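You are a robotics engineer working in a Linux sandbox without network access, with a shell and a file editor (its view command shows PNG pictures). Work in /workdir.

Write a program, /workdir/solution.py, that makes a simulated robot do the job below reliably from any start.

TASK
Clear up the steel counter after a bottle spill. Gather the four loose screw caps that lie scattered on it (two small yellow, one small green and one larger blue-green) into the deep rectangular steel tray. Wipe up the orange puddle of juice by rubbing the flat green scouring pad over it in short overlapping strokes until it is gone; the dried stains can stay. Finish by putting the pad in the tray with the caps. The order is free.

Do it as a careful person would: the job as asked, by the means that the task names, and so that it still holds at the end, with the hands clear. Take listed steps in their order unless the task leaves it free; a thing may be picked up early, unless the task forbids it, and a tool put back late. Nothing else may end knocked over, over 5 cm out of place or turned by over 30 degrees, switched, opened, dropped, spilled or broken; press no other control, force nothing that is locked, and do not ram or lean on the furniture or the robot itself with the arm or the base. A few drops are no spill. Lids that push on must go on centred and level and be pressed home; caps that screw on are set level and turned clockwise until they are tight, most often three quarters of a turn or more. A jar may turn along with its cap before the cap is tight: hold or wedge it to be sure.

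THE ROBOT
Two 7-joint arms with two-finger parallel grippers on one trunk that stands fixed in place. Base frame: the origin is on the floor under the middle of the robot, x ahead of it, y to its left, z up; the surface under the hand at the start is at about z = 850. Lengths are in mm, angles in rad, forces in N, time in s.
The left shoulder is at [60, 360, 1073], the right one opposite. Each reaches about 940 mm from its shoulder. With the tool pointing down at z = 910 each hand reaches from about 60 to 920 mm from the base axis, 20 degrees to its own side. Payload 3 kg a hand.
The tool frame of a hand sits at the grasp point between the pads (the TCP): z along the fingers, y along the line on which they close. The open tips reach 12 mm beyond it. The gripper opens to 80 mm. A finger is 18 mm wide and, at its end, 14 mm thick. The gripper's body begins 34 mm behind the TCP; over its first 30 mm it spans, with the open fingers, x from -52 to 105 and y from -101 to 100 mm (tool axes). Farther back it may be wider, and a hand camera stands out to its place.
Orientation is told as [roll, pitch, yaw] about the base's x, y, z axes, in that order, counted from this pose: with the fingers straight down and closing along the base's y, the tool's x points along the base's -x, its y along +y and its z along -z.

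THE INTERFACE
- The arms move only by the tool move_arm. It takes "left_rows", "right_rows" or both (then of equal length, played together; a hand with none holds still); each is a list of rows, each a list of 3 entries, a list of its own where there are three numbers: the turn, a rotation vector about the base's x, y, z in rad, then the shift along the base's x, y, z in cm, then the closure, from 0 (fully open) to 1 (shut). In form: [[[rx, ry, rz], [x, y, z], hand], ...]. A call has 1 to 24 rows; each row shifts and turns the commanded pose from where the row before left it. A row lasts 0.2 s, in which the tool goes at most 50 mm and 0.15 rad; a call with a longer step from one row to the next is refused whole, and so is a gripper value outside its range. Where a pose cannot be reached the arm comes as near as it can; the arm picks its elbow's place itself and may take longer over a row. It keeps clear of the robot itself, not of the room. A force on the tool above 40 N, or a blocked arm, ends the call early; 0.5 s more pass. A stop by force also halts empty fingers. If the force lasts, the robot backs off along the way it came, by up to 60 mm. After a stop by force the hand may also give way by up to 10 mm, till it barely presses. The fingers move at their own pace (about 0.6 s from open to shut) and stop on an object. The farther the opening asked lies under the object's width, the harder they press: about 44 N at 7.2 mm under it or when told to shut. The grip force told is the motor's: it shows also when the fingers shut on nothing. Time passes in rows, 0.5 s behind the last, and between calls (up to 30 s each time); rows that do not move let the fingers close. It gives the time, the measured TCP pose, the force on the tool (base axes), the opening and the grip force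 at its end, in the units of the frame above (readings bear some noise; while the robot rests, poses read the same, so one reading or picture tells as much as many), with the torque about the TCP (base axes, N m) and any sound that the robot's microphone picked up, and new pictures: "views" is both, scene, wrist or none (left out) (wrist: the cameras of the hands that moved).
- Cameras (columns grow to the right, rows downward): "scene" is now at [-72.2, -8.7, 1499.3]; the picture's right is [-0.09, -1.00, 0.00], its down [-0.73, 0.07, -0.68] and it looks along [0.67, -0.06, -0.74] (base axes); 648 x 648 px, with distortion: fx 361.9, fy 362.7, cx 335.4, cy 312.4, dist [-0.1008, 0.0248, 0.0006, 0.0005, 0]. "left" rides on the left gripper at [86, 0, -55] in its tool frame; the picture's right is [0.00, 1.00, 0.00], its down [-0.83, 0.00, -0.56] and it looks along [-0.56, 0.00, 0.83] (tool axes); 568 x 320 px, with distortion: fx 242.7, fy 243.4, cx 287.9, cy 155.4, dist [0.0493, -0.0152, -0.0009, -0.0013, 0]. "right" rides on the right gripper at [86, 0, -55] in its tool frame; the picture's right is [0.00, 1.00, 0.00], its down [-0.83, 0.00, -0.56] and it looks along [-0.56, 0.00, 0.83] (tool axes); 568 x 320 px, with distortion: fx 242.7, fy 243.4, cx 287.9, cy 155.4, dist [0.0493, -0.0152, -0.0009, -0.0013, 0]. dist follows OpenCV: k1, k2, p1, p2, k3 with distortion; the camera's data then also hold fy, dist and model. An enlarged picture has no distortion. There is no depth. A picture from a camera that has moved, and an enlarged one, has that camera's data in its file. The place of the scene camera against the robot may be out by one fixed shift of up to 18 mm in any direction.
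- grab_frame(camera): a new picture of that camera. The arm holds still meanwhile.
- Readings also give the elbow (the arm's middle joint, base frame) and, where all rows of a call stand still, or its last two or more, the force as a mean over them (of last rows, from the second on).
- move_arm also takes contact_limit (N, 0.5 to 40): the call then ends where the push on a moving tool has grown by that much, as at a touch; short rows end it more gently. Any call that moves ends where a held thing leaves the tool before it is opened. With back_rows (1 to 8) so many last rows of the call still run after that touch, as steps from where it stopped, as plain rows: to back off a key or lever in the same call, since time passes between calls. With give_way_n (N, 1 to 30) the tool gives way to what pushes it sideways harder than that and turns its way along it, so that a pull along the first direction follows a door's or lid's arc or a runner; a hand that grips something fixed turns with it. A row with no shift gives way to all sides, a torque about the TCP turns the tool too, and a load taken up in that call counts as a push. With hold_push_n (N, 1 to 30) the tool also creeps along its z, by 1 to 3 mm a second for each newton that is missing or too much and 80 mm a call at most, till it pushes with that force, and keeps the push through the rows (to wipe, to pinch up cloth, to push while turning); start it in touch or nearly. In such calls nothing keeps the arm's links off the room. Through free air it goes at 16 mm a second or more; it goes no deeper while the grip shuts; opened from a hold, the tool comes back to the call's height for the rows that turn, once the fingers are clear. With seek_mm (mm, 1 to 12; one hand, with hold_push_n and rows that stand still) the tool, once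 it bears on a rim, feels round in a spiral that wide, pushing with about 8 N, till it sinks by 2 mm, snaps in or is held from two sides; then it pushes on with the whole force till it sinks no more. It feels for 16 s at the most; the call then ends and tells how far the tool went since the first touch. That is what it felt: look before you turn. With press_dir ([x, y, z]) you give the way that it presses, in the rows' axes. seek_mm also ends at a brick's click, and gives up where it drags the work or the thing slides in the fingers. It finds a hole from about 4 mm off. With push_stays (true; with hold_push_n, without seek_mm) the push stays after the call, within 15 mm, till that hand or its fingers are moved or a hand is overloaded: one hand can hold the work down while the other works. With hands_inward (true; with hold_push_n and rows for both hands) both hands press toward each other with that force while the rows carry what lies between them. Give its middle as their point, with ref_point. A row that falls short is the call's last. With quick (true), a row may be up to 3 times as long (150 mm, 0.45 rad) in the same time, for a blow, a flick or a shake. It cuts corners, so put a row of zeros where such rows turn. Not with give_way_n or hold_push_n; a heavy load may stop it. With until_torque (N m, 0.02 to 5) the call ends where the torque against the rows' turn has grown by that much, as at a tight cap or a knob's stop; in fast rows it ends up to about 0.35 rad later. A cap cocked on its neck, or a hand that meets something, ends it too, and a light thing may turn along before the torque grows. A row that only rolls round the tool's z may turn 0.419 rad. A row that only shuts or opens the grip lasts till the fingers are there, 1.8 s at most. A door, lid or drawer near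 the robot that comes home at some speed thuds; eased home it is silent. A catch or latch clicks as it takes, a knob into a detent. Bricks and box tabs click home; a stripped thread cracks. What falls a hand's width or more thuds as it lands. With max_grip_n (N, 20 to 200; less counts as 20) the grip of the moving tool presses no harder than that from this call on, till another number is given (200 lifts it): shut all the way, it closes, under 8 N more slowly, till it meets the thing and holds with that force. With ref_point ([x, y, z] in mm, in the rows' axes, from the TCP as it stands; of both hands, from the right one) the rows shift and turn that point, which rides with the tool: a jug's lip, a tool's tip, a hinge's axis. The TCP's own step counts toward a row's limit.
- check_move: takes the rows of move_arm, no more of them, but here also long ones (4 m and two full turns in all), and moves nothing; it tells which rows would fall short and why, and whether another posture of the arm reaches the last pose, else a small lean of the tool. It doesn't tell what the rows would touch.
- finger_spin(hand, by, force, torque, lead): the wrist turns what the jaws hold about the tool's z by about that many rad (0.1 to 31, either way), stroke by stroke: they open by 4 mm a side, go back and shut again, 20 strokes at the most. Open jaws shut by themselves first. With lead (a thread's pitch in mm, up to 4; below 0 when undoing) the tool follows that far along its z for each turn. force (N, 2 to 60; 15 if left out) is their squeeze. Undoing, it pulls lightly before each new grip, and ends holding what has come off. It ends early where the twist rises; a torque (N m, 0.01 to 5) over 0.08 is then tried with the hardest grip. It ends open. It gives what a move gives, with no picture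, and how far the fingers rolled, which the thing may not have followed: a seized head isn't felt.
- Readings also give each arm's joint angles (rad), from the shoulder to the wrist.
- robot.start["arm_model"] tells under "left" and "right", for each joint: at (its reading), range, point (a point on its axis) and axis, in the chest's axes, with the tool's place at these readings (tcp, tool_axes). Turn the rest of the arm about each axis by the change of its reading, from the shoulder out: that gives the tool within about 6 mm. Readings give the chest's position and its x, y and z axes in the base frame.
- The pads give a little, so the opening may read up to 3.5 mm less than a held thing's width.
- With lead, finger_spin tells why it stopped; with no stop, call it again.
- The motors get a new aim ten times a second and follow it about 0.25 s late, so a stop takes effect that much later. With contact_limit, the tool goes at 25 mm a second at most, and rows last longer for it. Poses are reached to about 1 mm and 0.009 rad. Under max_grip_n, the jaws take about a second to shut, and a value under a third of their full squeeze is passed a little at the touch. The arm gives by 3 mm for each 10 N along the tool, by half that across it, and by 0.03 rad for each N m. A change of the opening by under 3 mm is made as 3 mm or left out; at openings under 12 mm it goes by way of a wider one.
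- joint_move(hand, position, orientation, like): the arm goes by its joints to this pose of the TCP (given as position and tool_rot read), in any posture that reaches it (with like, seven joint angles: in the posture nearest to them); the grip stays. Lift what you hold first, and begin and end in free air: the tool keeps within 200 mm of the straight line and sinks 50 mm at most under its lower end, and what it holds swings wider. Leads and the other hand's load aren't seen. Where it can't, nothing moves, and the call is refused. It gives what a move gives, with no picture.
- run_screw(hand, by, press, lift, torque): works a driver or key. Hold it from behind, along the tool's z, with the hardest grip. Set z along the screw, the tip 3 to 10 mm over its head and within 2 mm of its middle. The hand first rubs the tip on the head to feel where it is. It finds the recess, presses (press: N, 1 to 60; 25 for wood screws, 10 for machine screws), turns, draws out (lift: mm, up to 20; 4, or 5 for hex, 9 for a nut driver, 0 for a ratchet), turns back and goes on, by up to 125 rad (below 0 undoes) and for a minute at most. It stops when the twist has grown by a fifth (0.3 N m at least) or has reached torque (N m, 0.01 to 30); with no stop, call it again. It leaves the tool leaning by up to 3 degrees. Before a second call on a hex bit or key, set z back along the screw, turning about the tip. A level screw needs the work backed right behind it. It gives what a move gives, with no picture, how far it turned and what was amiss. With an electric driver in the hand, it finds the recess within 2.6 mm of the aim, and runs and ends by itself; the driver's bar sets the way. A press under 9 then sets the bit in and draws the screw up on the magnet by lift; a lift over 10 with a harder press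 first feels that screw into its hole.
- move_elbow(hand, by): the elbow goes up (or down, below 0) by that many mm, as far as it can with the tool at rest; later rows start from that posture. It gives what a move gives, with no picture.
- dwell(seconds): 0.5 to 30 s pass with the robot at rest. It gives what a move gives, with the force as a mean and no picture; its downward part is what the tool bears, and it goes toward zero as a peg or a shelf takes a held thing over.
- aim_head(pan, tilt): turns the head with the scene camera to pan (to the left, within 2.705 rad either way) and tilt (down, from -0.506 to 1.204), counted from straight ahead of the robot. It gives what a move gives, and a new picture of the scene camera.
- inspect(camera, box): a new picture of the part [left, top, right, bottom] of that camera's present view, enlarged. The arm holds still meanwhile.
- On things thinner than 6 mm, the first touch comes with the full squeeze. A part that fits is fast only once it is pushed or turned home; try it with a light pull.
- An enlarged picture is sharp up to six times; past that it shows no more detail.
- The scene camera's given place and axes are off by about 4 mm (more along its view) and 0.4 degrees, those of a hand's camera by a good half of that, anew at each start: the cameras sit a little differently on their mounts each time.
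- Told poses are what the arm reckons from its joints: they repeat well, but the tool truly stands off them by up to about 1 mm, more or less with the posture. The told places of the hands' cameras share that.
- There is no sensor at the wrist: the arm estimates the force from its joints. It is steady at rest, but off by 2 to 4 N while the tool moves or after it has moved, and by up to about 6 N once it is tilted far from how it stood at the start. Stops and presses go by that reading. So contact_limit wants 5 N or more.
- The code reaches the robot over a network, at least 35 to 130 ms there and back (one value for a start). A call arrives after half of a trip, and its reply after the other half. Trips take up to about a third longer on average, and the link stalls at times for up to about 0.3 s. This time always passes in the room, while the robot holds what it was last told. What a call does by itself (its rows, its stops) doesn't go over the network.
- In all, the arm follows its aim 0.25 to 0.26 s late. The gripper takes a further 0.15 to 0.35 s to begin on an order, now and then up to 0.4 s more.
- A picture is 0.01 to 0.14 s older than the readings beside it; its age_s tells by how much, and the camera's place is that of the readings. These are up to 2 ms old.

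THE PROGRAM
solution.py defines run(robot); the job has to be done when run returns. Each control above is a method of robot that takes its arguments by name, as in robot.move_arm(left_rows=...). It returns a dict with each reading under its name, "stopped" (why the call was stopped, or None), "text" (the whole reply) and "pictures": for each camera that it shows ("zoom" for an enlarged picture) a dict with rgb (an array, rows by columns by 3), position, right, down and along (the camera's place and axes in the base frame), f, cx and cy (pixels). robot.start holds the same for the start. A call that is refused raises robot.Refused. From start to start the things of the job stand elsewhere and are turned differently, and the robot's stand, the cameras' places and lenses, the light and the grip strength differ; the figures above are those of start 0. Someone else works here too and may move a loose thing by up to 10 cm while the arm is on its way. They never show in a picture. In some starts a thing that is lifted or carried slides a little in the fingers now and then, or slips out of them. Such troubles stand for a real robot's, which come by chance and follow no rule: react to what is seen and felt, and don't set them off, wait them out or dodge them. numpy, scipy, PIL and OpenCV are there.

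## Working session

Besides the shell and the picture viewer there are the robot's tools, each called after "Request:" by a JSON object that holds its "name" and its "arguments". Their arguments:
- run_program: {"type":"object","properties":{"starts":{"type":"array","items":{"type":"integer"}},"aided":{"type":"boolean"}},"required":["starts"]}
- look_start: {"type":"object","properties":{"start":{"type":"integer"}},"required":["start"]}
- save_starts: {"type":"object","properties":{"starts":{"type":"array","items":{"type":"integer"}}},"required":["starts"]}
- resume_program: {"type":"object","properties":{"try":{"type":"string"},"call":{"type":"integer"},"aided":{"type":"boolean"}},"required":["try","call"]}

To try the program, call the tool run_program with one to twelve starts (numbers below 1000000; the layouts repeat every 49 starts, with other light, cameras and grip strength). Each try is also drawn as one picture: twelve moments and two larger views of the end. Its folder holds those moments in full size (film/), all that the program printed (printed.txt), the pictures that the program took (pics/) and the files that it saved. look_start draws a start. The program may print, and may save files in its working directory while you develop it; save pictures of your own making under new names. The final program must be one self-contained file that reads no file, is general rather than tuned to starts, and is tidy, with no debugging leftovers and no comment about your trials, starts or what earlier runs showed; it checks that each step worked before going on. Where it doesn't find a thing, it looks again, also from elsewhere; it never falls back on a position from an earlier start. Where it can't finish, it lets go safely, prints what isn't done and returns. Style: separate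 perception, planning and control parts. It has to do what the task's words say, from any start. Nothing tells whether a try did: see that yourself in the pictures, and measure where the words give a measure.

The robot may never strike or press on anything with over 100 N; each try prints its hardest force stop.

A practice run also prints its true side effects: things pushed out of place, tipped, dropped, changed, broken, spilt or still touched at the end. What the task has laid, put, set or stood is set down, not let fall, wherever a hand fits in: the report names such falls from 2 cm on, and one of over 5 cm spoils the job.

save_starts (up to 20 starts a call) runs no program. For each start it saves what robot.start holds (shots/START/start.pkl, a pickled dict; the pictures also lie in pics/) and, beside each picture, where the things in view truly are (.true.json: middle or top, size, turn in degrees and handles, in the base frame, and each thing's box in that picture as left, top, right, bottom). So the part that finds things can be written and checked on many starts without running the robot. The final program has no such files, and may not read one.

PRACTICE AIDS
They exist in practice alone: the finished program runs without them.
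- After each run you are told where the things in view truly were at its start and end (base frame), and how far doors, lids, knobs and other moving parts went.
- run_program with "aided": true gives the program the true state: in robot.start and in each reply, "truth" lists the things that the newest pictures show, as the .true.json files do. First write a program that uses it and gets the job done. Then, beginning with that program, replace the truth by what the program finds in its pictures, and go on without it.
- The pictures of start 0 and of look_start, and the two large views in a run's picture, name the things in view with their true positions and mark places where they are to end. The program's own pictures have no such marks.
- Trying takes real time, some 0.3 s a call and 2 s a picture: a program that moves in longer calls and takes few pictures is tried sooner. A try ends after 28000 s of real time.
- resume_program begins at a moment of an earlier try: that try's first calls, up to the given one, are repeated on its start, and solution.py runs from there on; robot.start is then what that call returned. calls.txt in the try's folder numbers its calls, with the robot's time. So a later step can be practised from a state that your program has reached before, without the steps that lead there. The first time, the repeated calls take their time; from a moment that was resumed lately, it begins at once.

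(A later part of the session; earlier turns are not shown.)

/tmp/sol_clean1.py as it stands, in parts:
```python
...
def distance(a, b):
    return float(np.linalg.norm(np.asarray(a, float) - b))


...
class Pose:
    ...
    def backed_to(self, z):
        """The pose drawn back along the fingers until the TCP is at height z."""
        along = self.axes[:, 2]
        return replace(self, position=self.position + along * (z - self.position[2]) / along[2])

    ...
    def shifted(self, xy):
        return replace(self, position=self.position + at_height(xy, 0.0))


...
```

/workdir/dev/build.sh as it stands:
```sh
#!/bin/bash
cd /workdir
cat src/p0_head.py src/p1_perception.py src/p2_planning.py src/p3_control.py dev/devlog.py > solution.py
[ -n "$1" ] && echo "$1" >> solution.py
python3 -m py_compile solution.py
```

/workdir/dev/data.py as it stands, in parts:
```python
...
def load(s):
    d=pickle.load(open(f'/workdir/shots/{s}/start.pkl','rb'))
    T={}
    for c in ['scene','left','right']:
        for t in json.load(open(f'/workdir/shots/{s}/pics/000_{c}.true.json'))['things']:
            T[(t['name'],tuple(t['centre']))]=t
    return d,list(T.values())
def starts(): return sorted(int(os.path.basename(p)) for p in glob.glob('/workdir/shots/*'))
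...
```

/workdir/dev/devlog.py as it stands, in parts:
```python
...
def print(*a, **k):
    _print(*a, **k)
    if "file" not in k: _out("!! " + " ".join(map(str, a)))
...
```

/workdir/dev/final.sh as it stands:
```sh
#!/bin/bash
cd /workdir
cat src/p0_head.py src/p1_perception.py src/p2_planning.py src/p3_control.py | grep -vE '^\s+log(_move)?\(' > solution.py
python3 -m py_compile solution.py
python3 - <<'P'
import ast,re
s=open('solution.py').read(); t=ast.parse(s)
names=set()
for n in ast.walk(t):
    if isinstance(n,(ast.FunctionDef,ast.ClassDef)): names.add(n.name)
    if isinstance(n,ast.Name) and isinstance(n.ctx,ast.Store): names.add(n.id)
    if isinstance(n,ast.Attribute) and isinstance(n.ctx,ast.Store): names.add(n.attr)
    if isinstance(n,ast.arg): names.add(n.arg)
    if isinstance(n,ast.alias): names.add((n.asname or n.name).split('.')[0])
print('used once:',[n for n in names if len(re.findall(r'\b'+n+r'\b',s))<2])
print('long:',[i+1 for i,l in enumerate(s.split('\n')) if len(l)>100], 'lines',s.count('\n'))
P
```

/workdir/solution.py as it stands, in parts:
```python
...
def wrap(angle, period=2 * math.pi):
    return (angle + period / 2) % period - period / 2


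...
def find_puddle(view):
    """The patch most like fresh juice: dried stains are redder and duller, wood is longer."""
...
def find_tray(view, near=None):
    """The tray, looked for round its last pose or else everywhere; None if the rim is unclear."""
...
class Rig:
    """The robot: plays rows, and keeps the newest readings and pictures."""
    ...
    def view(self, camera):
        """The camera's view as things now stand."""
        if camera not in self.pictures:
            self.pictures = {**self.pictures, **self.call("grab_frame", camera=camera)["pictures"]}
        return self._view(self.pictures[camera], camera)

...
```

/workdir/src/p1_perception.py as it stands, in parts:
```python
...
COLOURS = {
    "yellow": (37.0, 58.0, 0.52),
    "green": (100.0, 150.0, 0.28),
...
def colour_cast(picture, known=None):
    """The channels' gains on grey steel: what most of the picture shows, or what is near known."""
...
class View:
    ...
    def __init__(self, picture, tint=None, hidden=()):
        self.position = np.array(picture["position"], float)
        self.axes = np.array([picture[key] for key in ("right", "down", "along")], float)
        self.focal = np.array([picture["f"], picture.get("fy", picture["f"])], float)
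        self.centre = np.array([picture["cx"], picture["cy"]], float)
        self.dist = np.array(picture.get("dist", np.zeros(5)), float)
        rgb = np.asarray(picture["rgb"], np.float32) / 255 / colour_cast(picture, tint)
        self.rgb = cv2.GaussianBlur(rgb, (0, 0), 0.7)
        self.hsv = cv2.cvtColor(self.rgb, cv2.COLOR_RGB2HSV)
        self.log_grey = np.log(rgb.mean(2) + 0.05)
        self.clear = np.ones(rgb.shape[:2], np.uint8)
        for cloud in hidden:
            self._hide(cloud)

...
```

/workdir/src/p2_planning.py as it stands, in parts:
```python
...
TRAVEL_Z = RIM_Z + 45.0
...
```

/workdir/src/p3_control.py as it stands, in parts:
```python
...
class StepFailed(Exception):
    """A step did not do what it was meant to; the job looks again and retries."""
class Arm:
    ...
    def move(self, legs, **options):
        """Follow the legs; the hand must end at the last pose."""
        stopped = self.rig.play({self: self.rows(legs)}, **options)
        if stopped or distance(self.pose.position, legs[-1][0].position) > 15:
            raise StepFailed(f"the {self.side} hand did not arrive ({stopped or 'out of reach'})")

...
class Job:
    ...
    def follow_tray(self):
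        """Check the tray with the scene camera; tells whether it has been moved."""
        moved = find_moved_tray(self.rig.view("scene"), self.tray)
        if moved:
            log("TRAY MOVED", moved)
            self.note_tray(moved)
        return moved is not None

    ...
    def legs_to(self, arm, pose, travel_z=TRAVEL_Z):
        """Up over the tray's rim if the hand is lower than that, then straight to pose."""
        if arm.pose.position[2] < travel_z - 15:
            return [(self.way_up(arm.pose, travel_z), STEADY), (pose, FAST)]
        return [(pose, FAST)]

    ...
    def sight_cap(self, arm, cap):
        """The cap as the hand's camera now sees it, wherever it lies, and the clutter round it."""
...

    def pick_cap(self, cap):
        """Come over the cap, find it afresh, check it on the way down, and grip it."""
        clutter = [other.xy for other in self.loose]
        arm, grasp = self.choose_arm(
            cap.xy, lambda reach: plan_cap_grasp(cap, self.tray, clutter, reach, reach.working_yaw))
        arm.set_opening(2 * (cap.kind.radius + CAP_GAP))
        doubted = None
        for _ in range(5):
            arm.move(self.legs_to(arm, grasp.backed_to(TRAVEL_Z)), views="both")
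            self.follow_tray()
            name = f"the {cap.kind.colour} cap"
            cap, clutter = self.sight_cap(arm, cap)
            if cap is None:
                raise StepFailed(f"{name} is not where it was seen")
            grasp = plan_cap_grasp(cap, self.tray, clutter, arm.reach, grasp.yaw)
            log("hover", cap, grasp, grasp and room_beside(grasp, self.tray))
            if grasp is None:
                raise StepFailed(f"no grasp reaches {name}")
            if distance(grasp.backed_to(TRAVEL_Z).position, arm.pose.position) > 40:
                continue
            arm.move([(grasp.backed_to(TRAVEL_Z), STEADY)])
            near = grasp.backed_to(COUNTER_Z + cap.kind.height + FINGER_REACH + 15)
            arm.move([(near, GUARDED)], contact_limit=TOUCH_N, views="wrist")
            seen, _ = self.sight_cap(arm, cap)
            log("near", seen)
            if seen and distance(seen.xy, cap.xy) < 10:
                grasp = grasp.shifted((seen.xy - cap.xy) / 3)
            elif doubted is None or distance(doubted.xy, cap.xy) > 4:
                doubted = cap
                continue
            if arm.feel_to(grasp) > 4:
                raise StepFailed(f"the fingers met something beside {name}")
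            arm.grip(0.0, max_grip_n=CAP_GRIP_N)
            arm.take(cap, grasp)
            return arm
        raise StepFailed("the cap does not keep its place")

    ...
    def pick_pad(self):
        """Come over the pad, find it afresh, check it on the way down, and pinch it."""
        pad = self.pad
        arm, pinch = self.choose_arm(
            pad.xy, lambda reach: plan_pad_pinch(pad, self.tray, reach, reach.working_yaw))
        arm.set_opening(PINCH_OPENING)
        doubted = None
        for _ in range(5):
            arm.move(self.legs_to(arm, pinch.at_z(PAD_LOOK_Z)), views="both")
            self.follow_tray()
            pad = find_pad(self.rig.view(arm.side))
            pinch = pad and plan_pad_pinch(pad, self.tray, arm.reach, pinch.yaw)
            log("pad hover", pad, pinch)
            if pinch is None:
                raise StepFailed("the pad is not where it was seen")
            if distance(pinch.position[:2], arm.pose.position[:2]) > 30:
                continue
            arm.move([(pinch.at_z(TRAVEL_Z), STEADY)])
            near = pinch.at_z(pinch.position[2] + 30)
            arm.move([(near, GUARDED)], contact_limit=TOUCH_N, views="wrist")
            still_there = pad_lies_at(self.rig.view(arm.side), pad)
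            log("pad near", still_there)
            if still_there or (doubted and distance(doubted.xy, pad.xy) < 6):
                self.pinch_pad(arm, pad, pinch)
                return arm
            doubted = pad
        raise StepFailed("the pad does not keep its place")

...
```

```bash
cd /workdir; python3 - <<'E'
def sub(p,a,b):
    s=open(p).read(); assert s.count(a)==1,(p,a,s.count(a)); open(p,'w').write(s.replace(a,b))
P1,P2,P3='src/p1_perception.py','src/p2_planning.py','src/p3_control.py'
for p in (P2,P3):
    s=open(p).read().replace('PAD_LOOK_Z','LOOK_Z'); open(p,'w').write(s)
sub(P1,'''        rgb = np.asarray(picture["rgb"], np.float32) / 255 / colour_cast(picture, tint)
''','''        gains = colour_cast(picture, tint)
        rgb = np.minimum(np.asarray(picture["rgb"], np.float32) / 255 / gains, 1 / gains.max())
''')
sub(P1,'"yellow": (37.0, 58.0, 0.52)','"yellow": (37.0, 63.0, 0.52)')
sub(P3,'''    def pick_cap(self, cap):
''','''    def hover_over_cap(self, arm, cap, grasp):
        """Sight the cap from above the grasp, or failing that from higher up and further back."""
        for pose in (grasp.backed_to(TRAVEL_Z), grasp.backed_to(LOOK_Z).shifted([-70.0, 0.0])):
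            arm.move(self.legs_to(arm, pose), views="both")
            self.follow_tray()
            seen, clutter = self.sight_cap(arm, cap)
            if seen:
                return seen, clutter
        raise StepFailed(f"the {cap.kind.colour} cap is not where it was seen")

    def pick_cap(self, cap):
''')
sub(P3,'''        doubted = None
        for _ in range(5):
            arm.move(self.legs_to(arm, grasp.backed_to(TRAVEL_Z)), views="both")
            self.follow_tray()
            name = f"the {cap.kind.colour} cap"
            cap, clutter = self.sight_cap(arm, cap)
            if cap is None:
                raise StepFailed(f"{name} is not where it was seen")
''','''        name, doubted = f"the {cap.kind.colour} cap", None
        for _ in range(5):
            hover = grasp.backed_to(TRAVEL_Z)
            cap, clutter = self.hover_over_cap(arm, cap, grasp)
''')
sub(P3,'distance(grasp.backed_to(TRAVEL_Z).position, arm.pose.position) > 40','distance(grasp.backed_to(TRAVEL_Z).position, hover.position) > 40')
sub(P3,'raise StepFailed("the cap does not keep its place")','raise StepFailed(f"{name} does not keep its place")')
E
dev/final.sh; python3 dev/t20.py 021_start196052 021_start38081 021_start604919 021_start44562 021_start343367 021_start979979; dev/build.sh; python3 dev/t13.py | cut -c1-150 | tail -30
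```

```text
used once: []
long: [] lines 1467
misses           warm   cool  green   over  under   blur  grain
scene green         0      0      0      0      0      1      0  of 9
scene pad           0      0      0      0      0      0      0  of 6
scene puddle        0      0      0      0      0      0      0  of 6
scene teal          0      0      0      0      0      0      0  of 6
scene tray          0      0      0      0      1      1      0  of 6
scene yellow        0      0      0      0      0      0      0  of 12
wrist green         0      0      0      0      2      2      0  of 39
wrist pad           0      0      0      0      0      0      0  of 31
wrist puddle        0      0      0      0      0      0      0  of 6
wrist teal          0      0      0      0      0      3      0  of 40
wrist tray          0      0      0      0      0      1      0  of 6
wrist yellow        0      0      0      1      1      0      0  of 141
zoom clean          0      0      0      0      0      0      0  of 12
960
runs/010_start600026/020_right.png ['NEW teal[ 445. -127.] f0.74 d999']
runs/010_start600026/024_right.png ['NEW teal[ 444. -127.] f0.72 d999']
```

```bash
cd /workdir; dev/final.sh; cat > dev/t22.py <<'E'
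import sys,numpy as np,cv2,math,types
sys.path.insert(0,'/workdir'); sys.path.insert(0,'/workdir/dev')
import solution as S, data
from multiprocessing import Pool
def one(s):
    cv2.setNumThreads(1)
    d,T=data.load(s); rig=S.Rig(types.SimpleNamespace(start=d)); v=rig.view('scene')
    t=S.find_tray(v); tt=[x for x in T if x['name']=='steel pan']
    e=None if not(t and tt) else (S.distance(t.xy,tt[0]['centre'][:2]), abs(math.degrees(S.wrap(t.yaw-math.radians(tt[0]['yaw']),math.pi))))
    p=S.find_puddle(v); pad=[x for x in T if x['name']=='scouring pad']
    rel=None if not(p and pad) else (p.xy-pad[0]['centre'][:2])
    return s,e,rel,bool(tt)
with Pool(2) as P: R=P.map(one,data.starts())
print(len(R),'tray none:',[r[0] for r in R if r[1] is None],'bad:',[(r[0],np.round(r[1])) for r in R if r[1] and (r[1][0]>35 or r[1][1]>4)])
rel=np.array([r[2] for r in R if r[2] is not None]); m=np.median(rel,0)
print('puddle none:',sum(r[2] is None for r in R),m,'odd:',[(r[0],r[2].round()) for r in R if r[2] is not None and S.distance(r[2],m)>35])
E
time python3 dev/t22.py
```

```text
used once: []
long: [] lines 1467
170 tray none: [] bad: [(252794, array([37.,  2.]))]
puddle none: 0 [-138.47231692   54.68475142] odd: []
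real	2m23.864s
user	4m31.706s
sys	0m2.983s
```

```bash
cd /workdir; dev/build.sh
```

```text
(no output)
```

Request:
{"name": "run_program", "arguments": {"starts": [2712,272012,268284,267791,35585,277906,252794,396863]}}

```text
start 2712: the program ran to its end; ended at 194 s after 69 calls; force stops 0; side effects: none; picture: runs/029_start2712/film.png
truly, at the start (base frame, mm): lid middle [436.0, 80.0, 855.0], turned -90.0 degrees; steel pan middle [611.0, -155.0, 900.0], turned 58.0 degrees; lid middle [466.0, -400.0, 855.0], turned -90.0 degrees; lid middle [566.0, -410.0, 861.0], turned -90.0 degrees; lid middle [536.0, 90.0, 855.0], turned -90.0 degrees; scouring pad middle [700.0, 170.0, 855.0]; teaspoon middle [846.0, 300.0, 857.0], turned -80.0 degrees; clear tub lid middle [996.0, 290.0, 956.0], turned -87.0 degrees; dinner plate middle [1000.0, 140.0, 1462.0], turned -113.0 degrees
truly, at the end (base frame, mm): lid middle [596.0, -208.0, 859.0], turned -77.0 degrees; steel pan middle [611.0, -155.0, 900.0], turned 58.0 degrees; lid middle [529.0, -180.0, 865.0], turned -10.0 degrees; lid middle [632.0, -101.0, 859.0], turned 111.0 degrees; scouring pad middle [612.0, -134.0, 865.0]; nail brush middle [676.0, -550.0, 867.0], turned -102.0 degrees
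truly, parts that move: kitchen scale tare button slides from 0 (shut) to 2 (open) mm: -0 at the start, -0 to -0 on the way, -0 at the end; fridge power switch turns from -9 (shut) to 9 (open) degrees: 9 at the start, 9 to 9 on the way, 9 at the end; fridge thermostat dial turns from -60 (shut) to 60 (open) degrees: 0 at the start, 0 to 0 on the way, 0 at the end; first fridge door turns from 0 (shut) to 105 (open) degrees: 0 at the start, 0 to 0 on the way, 0 at the end
The caps and the pad are in the tray, and the puddle is wiped up.

start 272012: the program ran to its end; ended at 183 s after 67 calls; force stops 0; side effects: none; picture: runs/029_start272012/film.png
truly, at the start (base frame, mm): lid middle [432.0, 80.0, 855.0], turned -90.0 degrees; steel pan middle [643.0, -143.0, 900.0], turned 1.0 degrees; lid middle [462.0, -400.0, 855.0], turned -90.0 degrees; lid middle [562.0, -410.0, 861.0], turned -90.0 degrees; lid middle [532.0, 90.0, 855.0], turned -90.0 degrees; scouring pad middle [700.0, 170.0, 855.0]; teaspoon middle [842.0, 300.0, 857.0], turned -80.0 degrees
truly, at the end (base frame, mm): steel pan middle [643.0, -143.0, 900.0], turned 0.0 degrees; lid middle [692.0, -131.0, 859.0], turned -101.0 degrees; lid middle [619.0, -97.0, 865.0], turned -90.0 degrees; lid middle [590.0, -160.0, 859.0], turned -92.0 degrees; scouring pad middle [629.0, -160.0, 874.0]; nail brush middle [672.0, -550.0, 867.0], turned -102.0 degrees
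truly, parts that move: kitchen scale tare button slides from 0 (shut) to 2 (open) mm: -0 at the start, -0 to -0 on the way, -0 at the end; fridge power switch turns from -9 (shut) to 9 (open) degrees: 9 at the start, 9 to 9 on the way, 9 at the end; fridge thermostat dial turns from -60 (shut) to 60 (open) degrees: 0 at the start, 0 to 0 on the way, 0 at the end; first fridge door turns from 0 (shut) to 105 (open) degrees: 0 at the start, 0 to 0 on the way, 0 at the end
The caps and the pad are in the tray, and the puddle is wiped up.

start 268284: the program ran to its end; ended at 182 s after 66 calls; force stops 0; side effects: none; picture: runs/029_start268284/film.png
truly, at the start (base frame, mm): lid middle [375.0, 130.0, 855.0], turned -90.0 degrees; steel pan middle [518.0, -92.0, 900.0], turned -95.0 degrees; lid middle [405.0, -350.0, 855.0], turned -90.0 degrees; lid middle [505.0, -360.0, 861.0], turned -90.0 degrees; lid middle [475.0, 140.0, 855.0], turned -90.0 degrees; scouring pad middle [650.0, 220.0, 855.0]; teaspoon middle [785.0, 350.0, 857.0], turned -80.0 degrees; sanitiser bottle trigger middle [979.0, -384.0, 1075.0], turned to -0.0 degrees (shut 0.0, open 20.0); used mug middle [865.0, -320.0, 897.0], turned 110.0 degrees; hand scoop middle [835.0, -120.0, 871.0], turned -85.0 degrees; lid middle [965.0, -180.0, 956.0], turned -90.0 degrees; nail brush middle [615.0, -500.0, 867.0], turned -102.0 degrees
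truly, at the end (base frame, mm): steel pan middle [518.0, -92.0, 900.0], turned -95.0 degrees; lid middle [560.0, -139.0, 859.0], turned 160.0 degrees; lid middle [462.0, -124.0, 865.0], turned -20.0 degrees; lid middle [515.0, -155.0, 859.0], turned -90.0 degrees; scouring pad middle [536.0, -68.0, 868.0]; nail brush middle [615.0, -500.0, 867.0], turned -102.0 degrees
truly, parts that move: sanitiser bottle trigger turns from 0 (shut) to 20 (open) degrees: -0 at the start, -0 to -0 on the way, -0 at the end; kitchen scale tare button slides from 0 (shut) to 2 (open) mm: -0 at the start, -0 to -0 on the way, -0 at the end; fridge power switch turns from -9 (shut) to 9 (open) degrees: 9 at the start, 9 to 9 on the way, 9 at the end; fridge thermostat dial turns from -60 (shut) to 60 (open) degrees: 0 at the start, 0 to 0 on the way, 0 at the end; first fridge door turns from 0 (shut) to 105 (open) degrees: 0 at the start, 0 to 0 on the way, 0 at the end
The caps and the pad are in the tray, and the puddle is wiped up.

start 267791: the program ran to its end; ended at 179 s after 66 calls; force stops 0; side effects: none; picture: runs/029_start267791/film.png
truly, at the start (base frame, mm): lid middle [455.0, 80.0, 855.0], turned -90.0 degrees; steel pan middle [599.0, -173.0, 900.0], turned -7.0 degrees; lid middle [485.0, -400.0, 855.0], turned -90.0 degrees; lid middle [585.0, -410.0, 861.0], turned -90.0 degrees; lid middle [555.0, 90.0, 855.0], turned -90.0 degrees; scouring pad middle [700.0, 170.0, 855.0]; mug middle [940.0, -330.0, 1497.0], turned -140.0 degrees
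truly, at the end (base frame, mm): steel pan middle [599.0, -173.0, 900.0], turned -7.0 degrees; lid middle [538.0, -154.0, 859.0], turned -97.0 degrees; lid middle [647.0, -121.0, 865.0], turned -91.0 degrees; scouring pad middle [573.0, -179.0, 871.0]; nail brush middle [695.0, -550.0, 867.0], turned -102.0 degrees
truly, parts that move: kitchen scale tare button slides from 0 (shut) to 2 (open) mm: -0 at the start, -0 to -0 on the way, -0 at the end; fridge power switch turns from -9 (shut) to 9 (open) degrees: 9 at the start, 9 to 9 on the way, 9 at the end; fridge thermostat dial turns from -60 (shut) to 60 (open) degrees: 0 at the start, 0 to 0 on the way, 0 at the end; first fridge door turns from 0 (shut) to 105 (open) degrees: 0 at the start, 0 to 0 on the way, 0 at the end
The caps and the pad are in the tray, and the puddle is wiped up.

start 35585: the program ran to its end; ended at 183 s after 67 calls; force stops 0; side effects: none; picture: runs/029_start35585/film.png
truly, at the start (base frame, mm): lid middle [381.0, 30.0, 855.0], turned -90.0 degrees; steel pan middle [590.0, -254.0, 900.0], turned 7.0 degrees; lid middle [411.0, -450.0, 855.0], turned -90.0 degrees; lid middle [511.0, -460.0, 861.0], turned -90.0 degrees; lid middle [481.0, 40.0, 855.0], turned -90.0 degrees; scouring pad middle [650.0, 120.0, 855.0]; teaspoon middle [791.0, 250.0, 857.0], turned -80.0 degrees; dinner plate middle [950.0, 90.0, 1462.0], turned -113.0 degrees; dinner plate middle [950.0, 90.0, 1469.0], turned -69.0 degrees; clear tub lid middle [941.0, 240.0, 956.0], turned -87.0 degrees; dinner plate middle [950.0, 90.0, 1475.0], turned -88.0 degrees; dinner plate middle [950.0, 90.0, 1481.0], turned -115.0 degrees; clear tub middle [941.0, 240.0, 900.0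], turned -87.0 degrees; kitchen scale tare button middle [835.0, -35.0, 869.0], slid to -0.0 (shut 0.0, open 2.0)
truly, at the end (base frame, mm): lid middle [500.0, -260.0, 859.0], turned -179.0 degrees; steel pan middle [590.0, -254.0, 900.0], turned 7.0 degrees; lid middle [624.0, -199.0, 865.0], turned -86.0 degrees; scouring pad middle [574.0, -280.0, 868.0]; nail brush middle [621.0, -600.0, 867.0], turned -102.0 degrees; dish brush middle [631.0, -790.0, 870.0], turned -86.0 degrees
truly, parts that move: kitchen scale tare button slides from 0 (shut) to 2 (open) mm: -0 at the start, -0 to -0 on the way, -0 at the end; sanitiser bottle trigger turns from 0 (shut) to 20 (open) degrees: -0 at the start, -0 to -0 on the way, -0 at the end; fridge power switch turns from -9 (shut) to 9 (open) degrees: 9 at the start, 9 to 9 on the way, 9 at the end; fridge thermostat dial turns from -60 (shut) to 60 (open) degrees: 0 at the start, 0 to 0 on the way, 0 at the end; first fridge door turns from 0 (shut) to 105 (open) degrees: 0 at the start, 0 to 0 on the way, 0 at the end
The caps and the pad are in the tray, and the puddle is wiped up.

start 277906: the program ran to its end; ended at 197 s after 67 calls; force stops 0; side effects: none; picture: runs/029_start277906/film.png
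truly, at the start (base frame, mm): lid middle [314.0, 80.0, 855.0], turned -90.0 degrees; steel pan middle [407.0, -201.0, 900.0], turned -88.0 degrees; lid middle [344.0, -400.0, 855.0], turned -90.0 degrees; lid middle [444.0, -410.0, 861.0], turned -90.0 degrees; lid middle [414.0, 90.0, 855.0], turned -90.0 degrees; scouring pad middle [600.0, 170.0, 855.0]; clear tub lid middle [874.0, 290.0, 956.0], turned -87.0 degrees; teaspoon middle [724.0, 300.0, 857.0], turned -80.0 degrees; dinner plate middle [900.0, 140.0, 1462.0], turned -113.0 degrees; kitchen scale tare button middle [768.0, 15.0, 869.0], slid to -0.0 (shut 0.0, open 2.0); dinner plate middle [900.0, 140.0, 1469.0], turned -69.0 degrees; dinner plate middle [900.0, 140.0, 1475.0], turned -88.0 degrees; clear tub middle [874.0, 290.0, 900.0], turned -87.0 degrees; dinner plate middle [900.0, 140.0, 1481.0], turned -115.0 degrees; kitchen scale middle [854.0, 70.0, 859.0], turned -90.0 degrees; nail brush middle [554.0, -550.0, 867.0], turned -102.0 degrees
truly, at the end (base frame, mm): lid middle [393.0, -245.0, 859.0], turned -155.0 degrees; steel pan middle [407.0, -201.0, 900.0], turned -88.0 degrees; lid middle [451.0, -254.0, 865.0], turned 177.0 degrees; lid middle [409.0, -275.0, 859.0], turned -90.0 degrees; scouring pad middle [417.0, -181.0, 863.0]; nail brush middle [554.0, -550.0, 867.0], turned -102.0 degrees
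truly, parts that move: kitchen scale tare button slides from 0 (shut) to 2 (open) mm: -0 at the start, -0 to -0 on the way, -0 at the end; first fridge door turns from 0 (shut) to 105 (open) degrees: 0 at the start, 0 to 0 on the way, 0 at the end; fridge power switch turns from -9 (shut) to 9 (open) degrees: 9 at the start, 9 to 9 on the way, 9 at the end; fridge thermostat dial turns from -60 (shut) to 60 (open) degrees: 0 at the start, 0 to 0 on the way, 0 at the end
The caps and the pad are in the tray, and the puddle is wiped up.

start 252794: the program ran to its end; ended at 239 s after 90 calls; force stops 0; side effects: none; picture: runs/029_start252794/film.png
truly, at the start (base frame, mm): lid middle [400.0, 80.0, 855.0], turned -90.0 degrees; steel pan middle [493.0, -164.0, 900.0], turned 178.0 degrees; lid middle [430.0, -400.0, 855.0], turned -90.0 degrees; lid middle [530.0, -410.0, 861.0], turned -90.0 degrees; lid middle [500.0, 90.0, 855.0], turned -90.0 degrees; scouring pad middle [650.0, 170.0, 855.0]; nail brush middle [640.0, -550.0, 867.0], turned -102.0 degrees
truly, at the end (base frame, mm): steel pan middle [493.0, -164.0, 900.0], turned 178.0 degrees; lid middle [534.0, -155.0, 859.0], turned -102.0 degrees; lid middle [464.0, -114.0, 865.0], turned -95.0 degrees; lid middle [533.0, -206.0, 859.0], turned 177.0 degrees; scouring pad middle [465.0, -181.0, 873.0]; nail brush middle [640.0, -550.0, 867.0], turned -102.0 degrees
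truly, parts that move: kitchen scale tare button slides from 0 (shut) to 2 (open) mm: -0 at the start, -0 to -0 on the way, -0 at the end; fridge power switch turns from -9 (shut) to 9 (open) degrees: 9 at the start, 9 to 9 on the way, 9 at the end; fridge thermostat dial turns from -60 (shut) to 60 (open) degrees: 0 at the start, 0 to 0 on the way, 0 at the end; first fridge door turns from 0 (shut) to 105 (open) degrees: 0 at the start, 0 to 0 on the way, 0 at the end
Looking again: the left hand did not arrive (stopped in row 5 (left hand): the held thing left the tool; the commanded pose is now the measured one).
Looking again: the left hand did not arrive (stopped in row 7 (left hand): the held thing left the tool; the commanded pose is now the measured one).
The caps and the pad are in the tray, and the puddle is wiped up.

start 396863: the program ran to its end; ended at 182 s after 67 calls; force stops 0; side effects: none; picture: runs/029_start396863/film.png
truly, at the start (base frame, mm): lid middle [315.0, 30.0, 855.0], turned -90.0 degrees; steel pan middle [456.0, -244.0, 900.0], turned 1.0 degrees; lid middle [345.0, -450.0, 855.0], turned -90.0 degrees; lid middle [445.0, -460.0, 861.0], turned -90.0 degrees; lid middle [415.0, 40.0, 855.0], turned -90.0 degrees; scouring pad middle [600.0, 120.0, 855.0]; nail brush middle [555.0, -600.0, 867.0], turned -102.0 degrees; teaspoon middle [725.0, 250.0, 857.0], turned -80.0 degrees; used mug middle [805.0, -420.0, 897.0], turned 110.0 degrees; sanitiser bottle trigger middle [919.0, -483.0, 1075.0], turned to -0.0 degrees (shut 0.0, open 20.0); clear tub lid middle [875.0, 240.0, 956.0], turned -87.0 degrees; kitchen scale tare button middle [769.0, -35.0, 869.0], slid to -0.0 (shut 0.0, open 2.0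)
truly, at the end (base frame, mm): lid middle [407.0, -279.0, 859.0], turned -110.0 degrees; steel pan middle [456.0, -244.0, 900.0], turned 1.0 degrees; lid middle [406.0, -235.0, 859.0], turned -78.0 degrees; lid middle [480.0, -197.0, 865.0], turned -90.0 degrees; scouring pad middle [469.0, -253.0, 871.0]; nail brush middle [555.0, -600.0, 867.0], turned -102.0 degrees
truly, parts that move: sanitiser bottle trigger turns from 0 (shut) to 20 (open) degrees: -0 at the start, -0 to -0 on the way, -0 at the end; kitchen scale tare button slides from 0 (shut) to 2 (open) mm: -0 at the start, -0 to -0 on the way, -0 at the end; fridge power switch turns from -9 (shut) to 9 (open) degrees: 9 at the start, 9 to 9 on the way, 9 at the end; fridge thermostat dial turns from -60 (shut) to 60 (open) degrees: 0 at the start, 0 to 0 on the way, 0 at the end; first fridge door turns from 0 (shut) to 105 (open) degrees: 0 at the start, 0 to 0 on the way, 0 at the end
The caps and the pad are in the tray, and the puddle is wiped up.
```

```bash
cd /workdir; grep -B5 -A3 "^!! Looking" runs/029_start252794/log.txt | grep -v "tray fit" | cut -c1-130; grep -E "# (survey|placed|pad placed)" runs/029_start252794/log.txt | cut -c1-230
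```

```text
  # near green[400.9  81.5]0.91x1
[83] t=73.5 l Pose[400.2  80.1 865.2]y-92l-0 F=[ 1.  -0.6 -1.3] w=53.3 g=0.0 cont8.0 
[85] t=75.6 l Pose[400.2  80.1 865.2]y-92l-0 F=[ 0.9 -0.6 -1.4] w=26.2 g=22.6 max_25.0 
  # rest Pose[ 464.3 -206.9  865. ]y-92l0 15.40 608.56
[88] t=77.2 l Pose[400.   80.3 970.1]y-92l0 F=[-0.1 -1.4 -2.7] w=14.4 g=0.2  stopped in row 5 (left hand): the held thing left the
!! Looking again: the left hand did not arrive (stopped in row 5 (left hand): the held thing left the tool; the commanded pose is 
[89] t=78.6 l Pose[400.   80.2 970.4]y-92l0 F=[ 0.1 -1.2 -2.5] w=0.0 g=31.2  
[90] t=80.0 l Pose[400.   80.2 970.4]y-92l0 F=[ 0.1 -1.2 -2.5] w=13.9 g=0.1  
[91] t=81.1 l Pose[399.4  80.7 994.8]y-92l0 F=[ 1.  -1.2 -2.2] w=13.9 g=0.0  
--
  # near yellow[500.5  91.5]0.92x1
[142] t=128.2 l Pose[501.   90.9 866.1]y-91l0 F=[ 1.3 -2.  -0.6] w=53.3 g=0.1 cont8.0 
[145] t=130.4 l Pose[501.  91. 866.]y-91l0 F=[ 2.6  0.2 -0.3] w=26.2 g=23.2 max_25.0 
  # rest Pose[ 514.6 -189.9  865. ]y-91l0 16.40 625.77
[148] t=132.4 l Pose[501.3  77.3 994.7]y-91l0 F=[-0.5  0.5 -2.2] w=14.4 g=0.0  stopped in row 7 (left hand): the held thing left t
!! Looking again: the left hand did not arrive (stopped in row 7 (left hand): the held thing left the tool; the commanded pose is 
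[149] t=133.8 l Pose[501.1  77.2 994.6]y-91l0 F=[ 1.3  0.3 -2. ] w=0.0 g=30.4  
[150] t=135.1 l Pose[501.1  77.2 994.6]y-91l0 F=[ 1.3  0.3 -1.9] w=13.9 g=0.0  
[153] t=137.8 l Pose[ 379.7  145.1 1180.3]y-20l-14 F=[ 1.3 -0.1 -3.6] w=13.9 g=0.0  
  # survey Tray[ 490.9 -162.9]-2.1 stored [] loose [green[400.9  79.5]0.75x3 yellow[501.4  90.8]0.71x3 teal[ 530.3 -405.9]0.78x2 yellow[ 430.3 -394.4]0.75x1 green[283.   79.2]0.66x1 yellow[ 435.7 -421.8]0.61x1] Pad[663.7 177.6]98.
  # placed teal[ 465.3 -111.4]0.88x1
  # placed yellow[ 515.5 -149.6]0.89x1
  # survey Tray[ 490.2 -164.4]-1.3 stored [yellow[ 515.7 -152.2]0.79x1 teal[ 464.  -114.6]0.79x1] loose [yellow[500.5  90.9]0.71x3 green[445.6  35.8]0.64x2 green[283.1  77.9]0.66x1] Pad[663. 175.]98.3/0.84 [504.2 227.6] [-34.3   8
  # placed green[ 464.6 -212.3]0.69x1
  # survey Tray[ 490.9 -163.9]-1.9 stored [yellow[ 516.2 -152.6]0.80x1 green[ 458.  -202.2]0.77x1 teal[ 464.2 -114.5]0.80x1] loose [green[283.1  78.3]0.67x1 yellow[577.3  24.4]0.48x1] Pad[663.1 175.4]99.1/0.84 [504.3 228.4] [-33.8
  # placed yellow[ 514.9 -211.2]0.77x1
  # pad placed Pad[ 465.8 -187.6]89.7/0.73
  # survey Tray[ 491.4 -163.3]-2.3 stored [yellow[ 532.9 -152.3]0.80x1 yellow[ 534.6 -203.5]0.76x1 green[ 458.2 -201.4]0.77x1 teal[ 465.1 -113.8]0.80x1] loose [green[284.3  78.5]0.67x1] Pad[ 473.  -136.1]85.8/0.82 [504.3 228.4] [-
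```

```bash
cd /workdir; dev/final.sh; cp solution.py dev/final_v2.py; grep -c "devlog\|dev_\|_fmt" solution.py; python3 -c "print([s%49 for s in (58880,3805,245180,965,441084,16353,710537,38,137,398067,29441,925554)])"
```

```text
used once: []
long: [] lines 1467
0
[31, 32, 33, 34, 35, 36, 37, 38, 39, 40, 41, 42]
```

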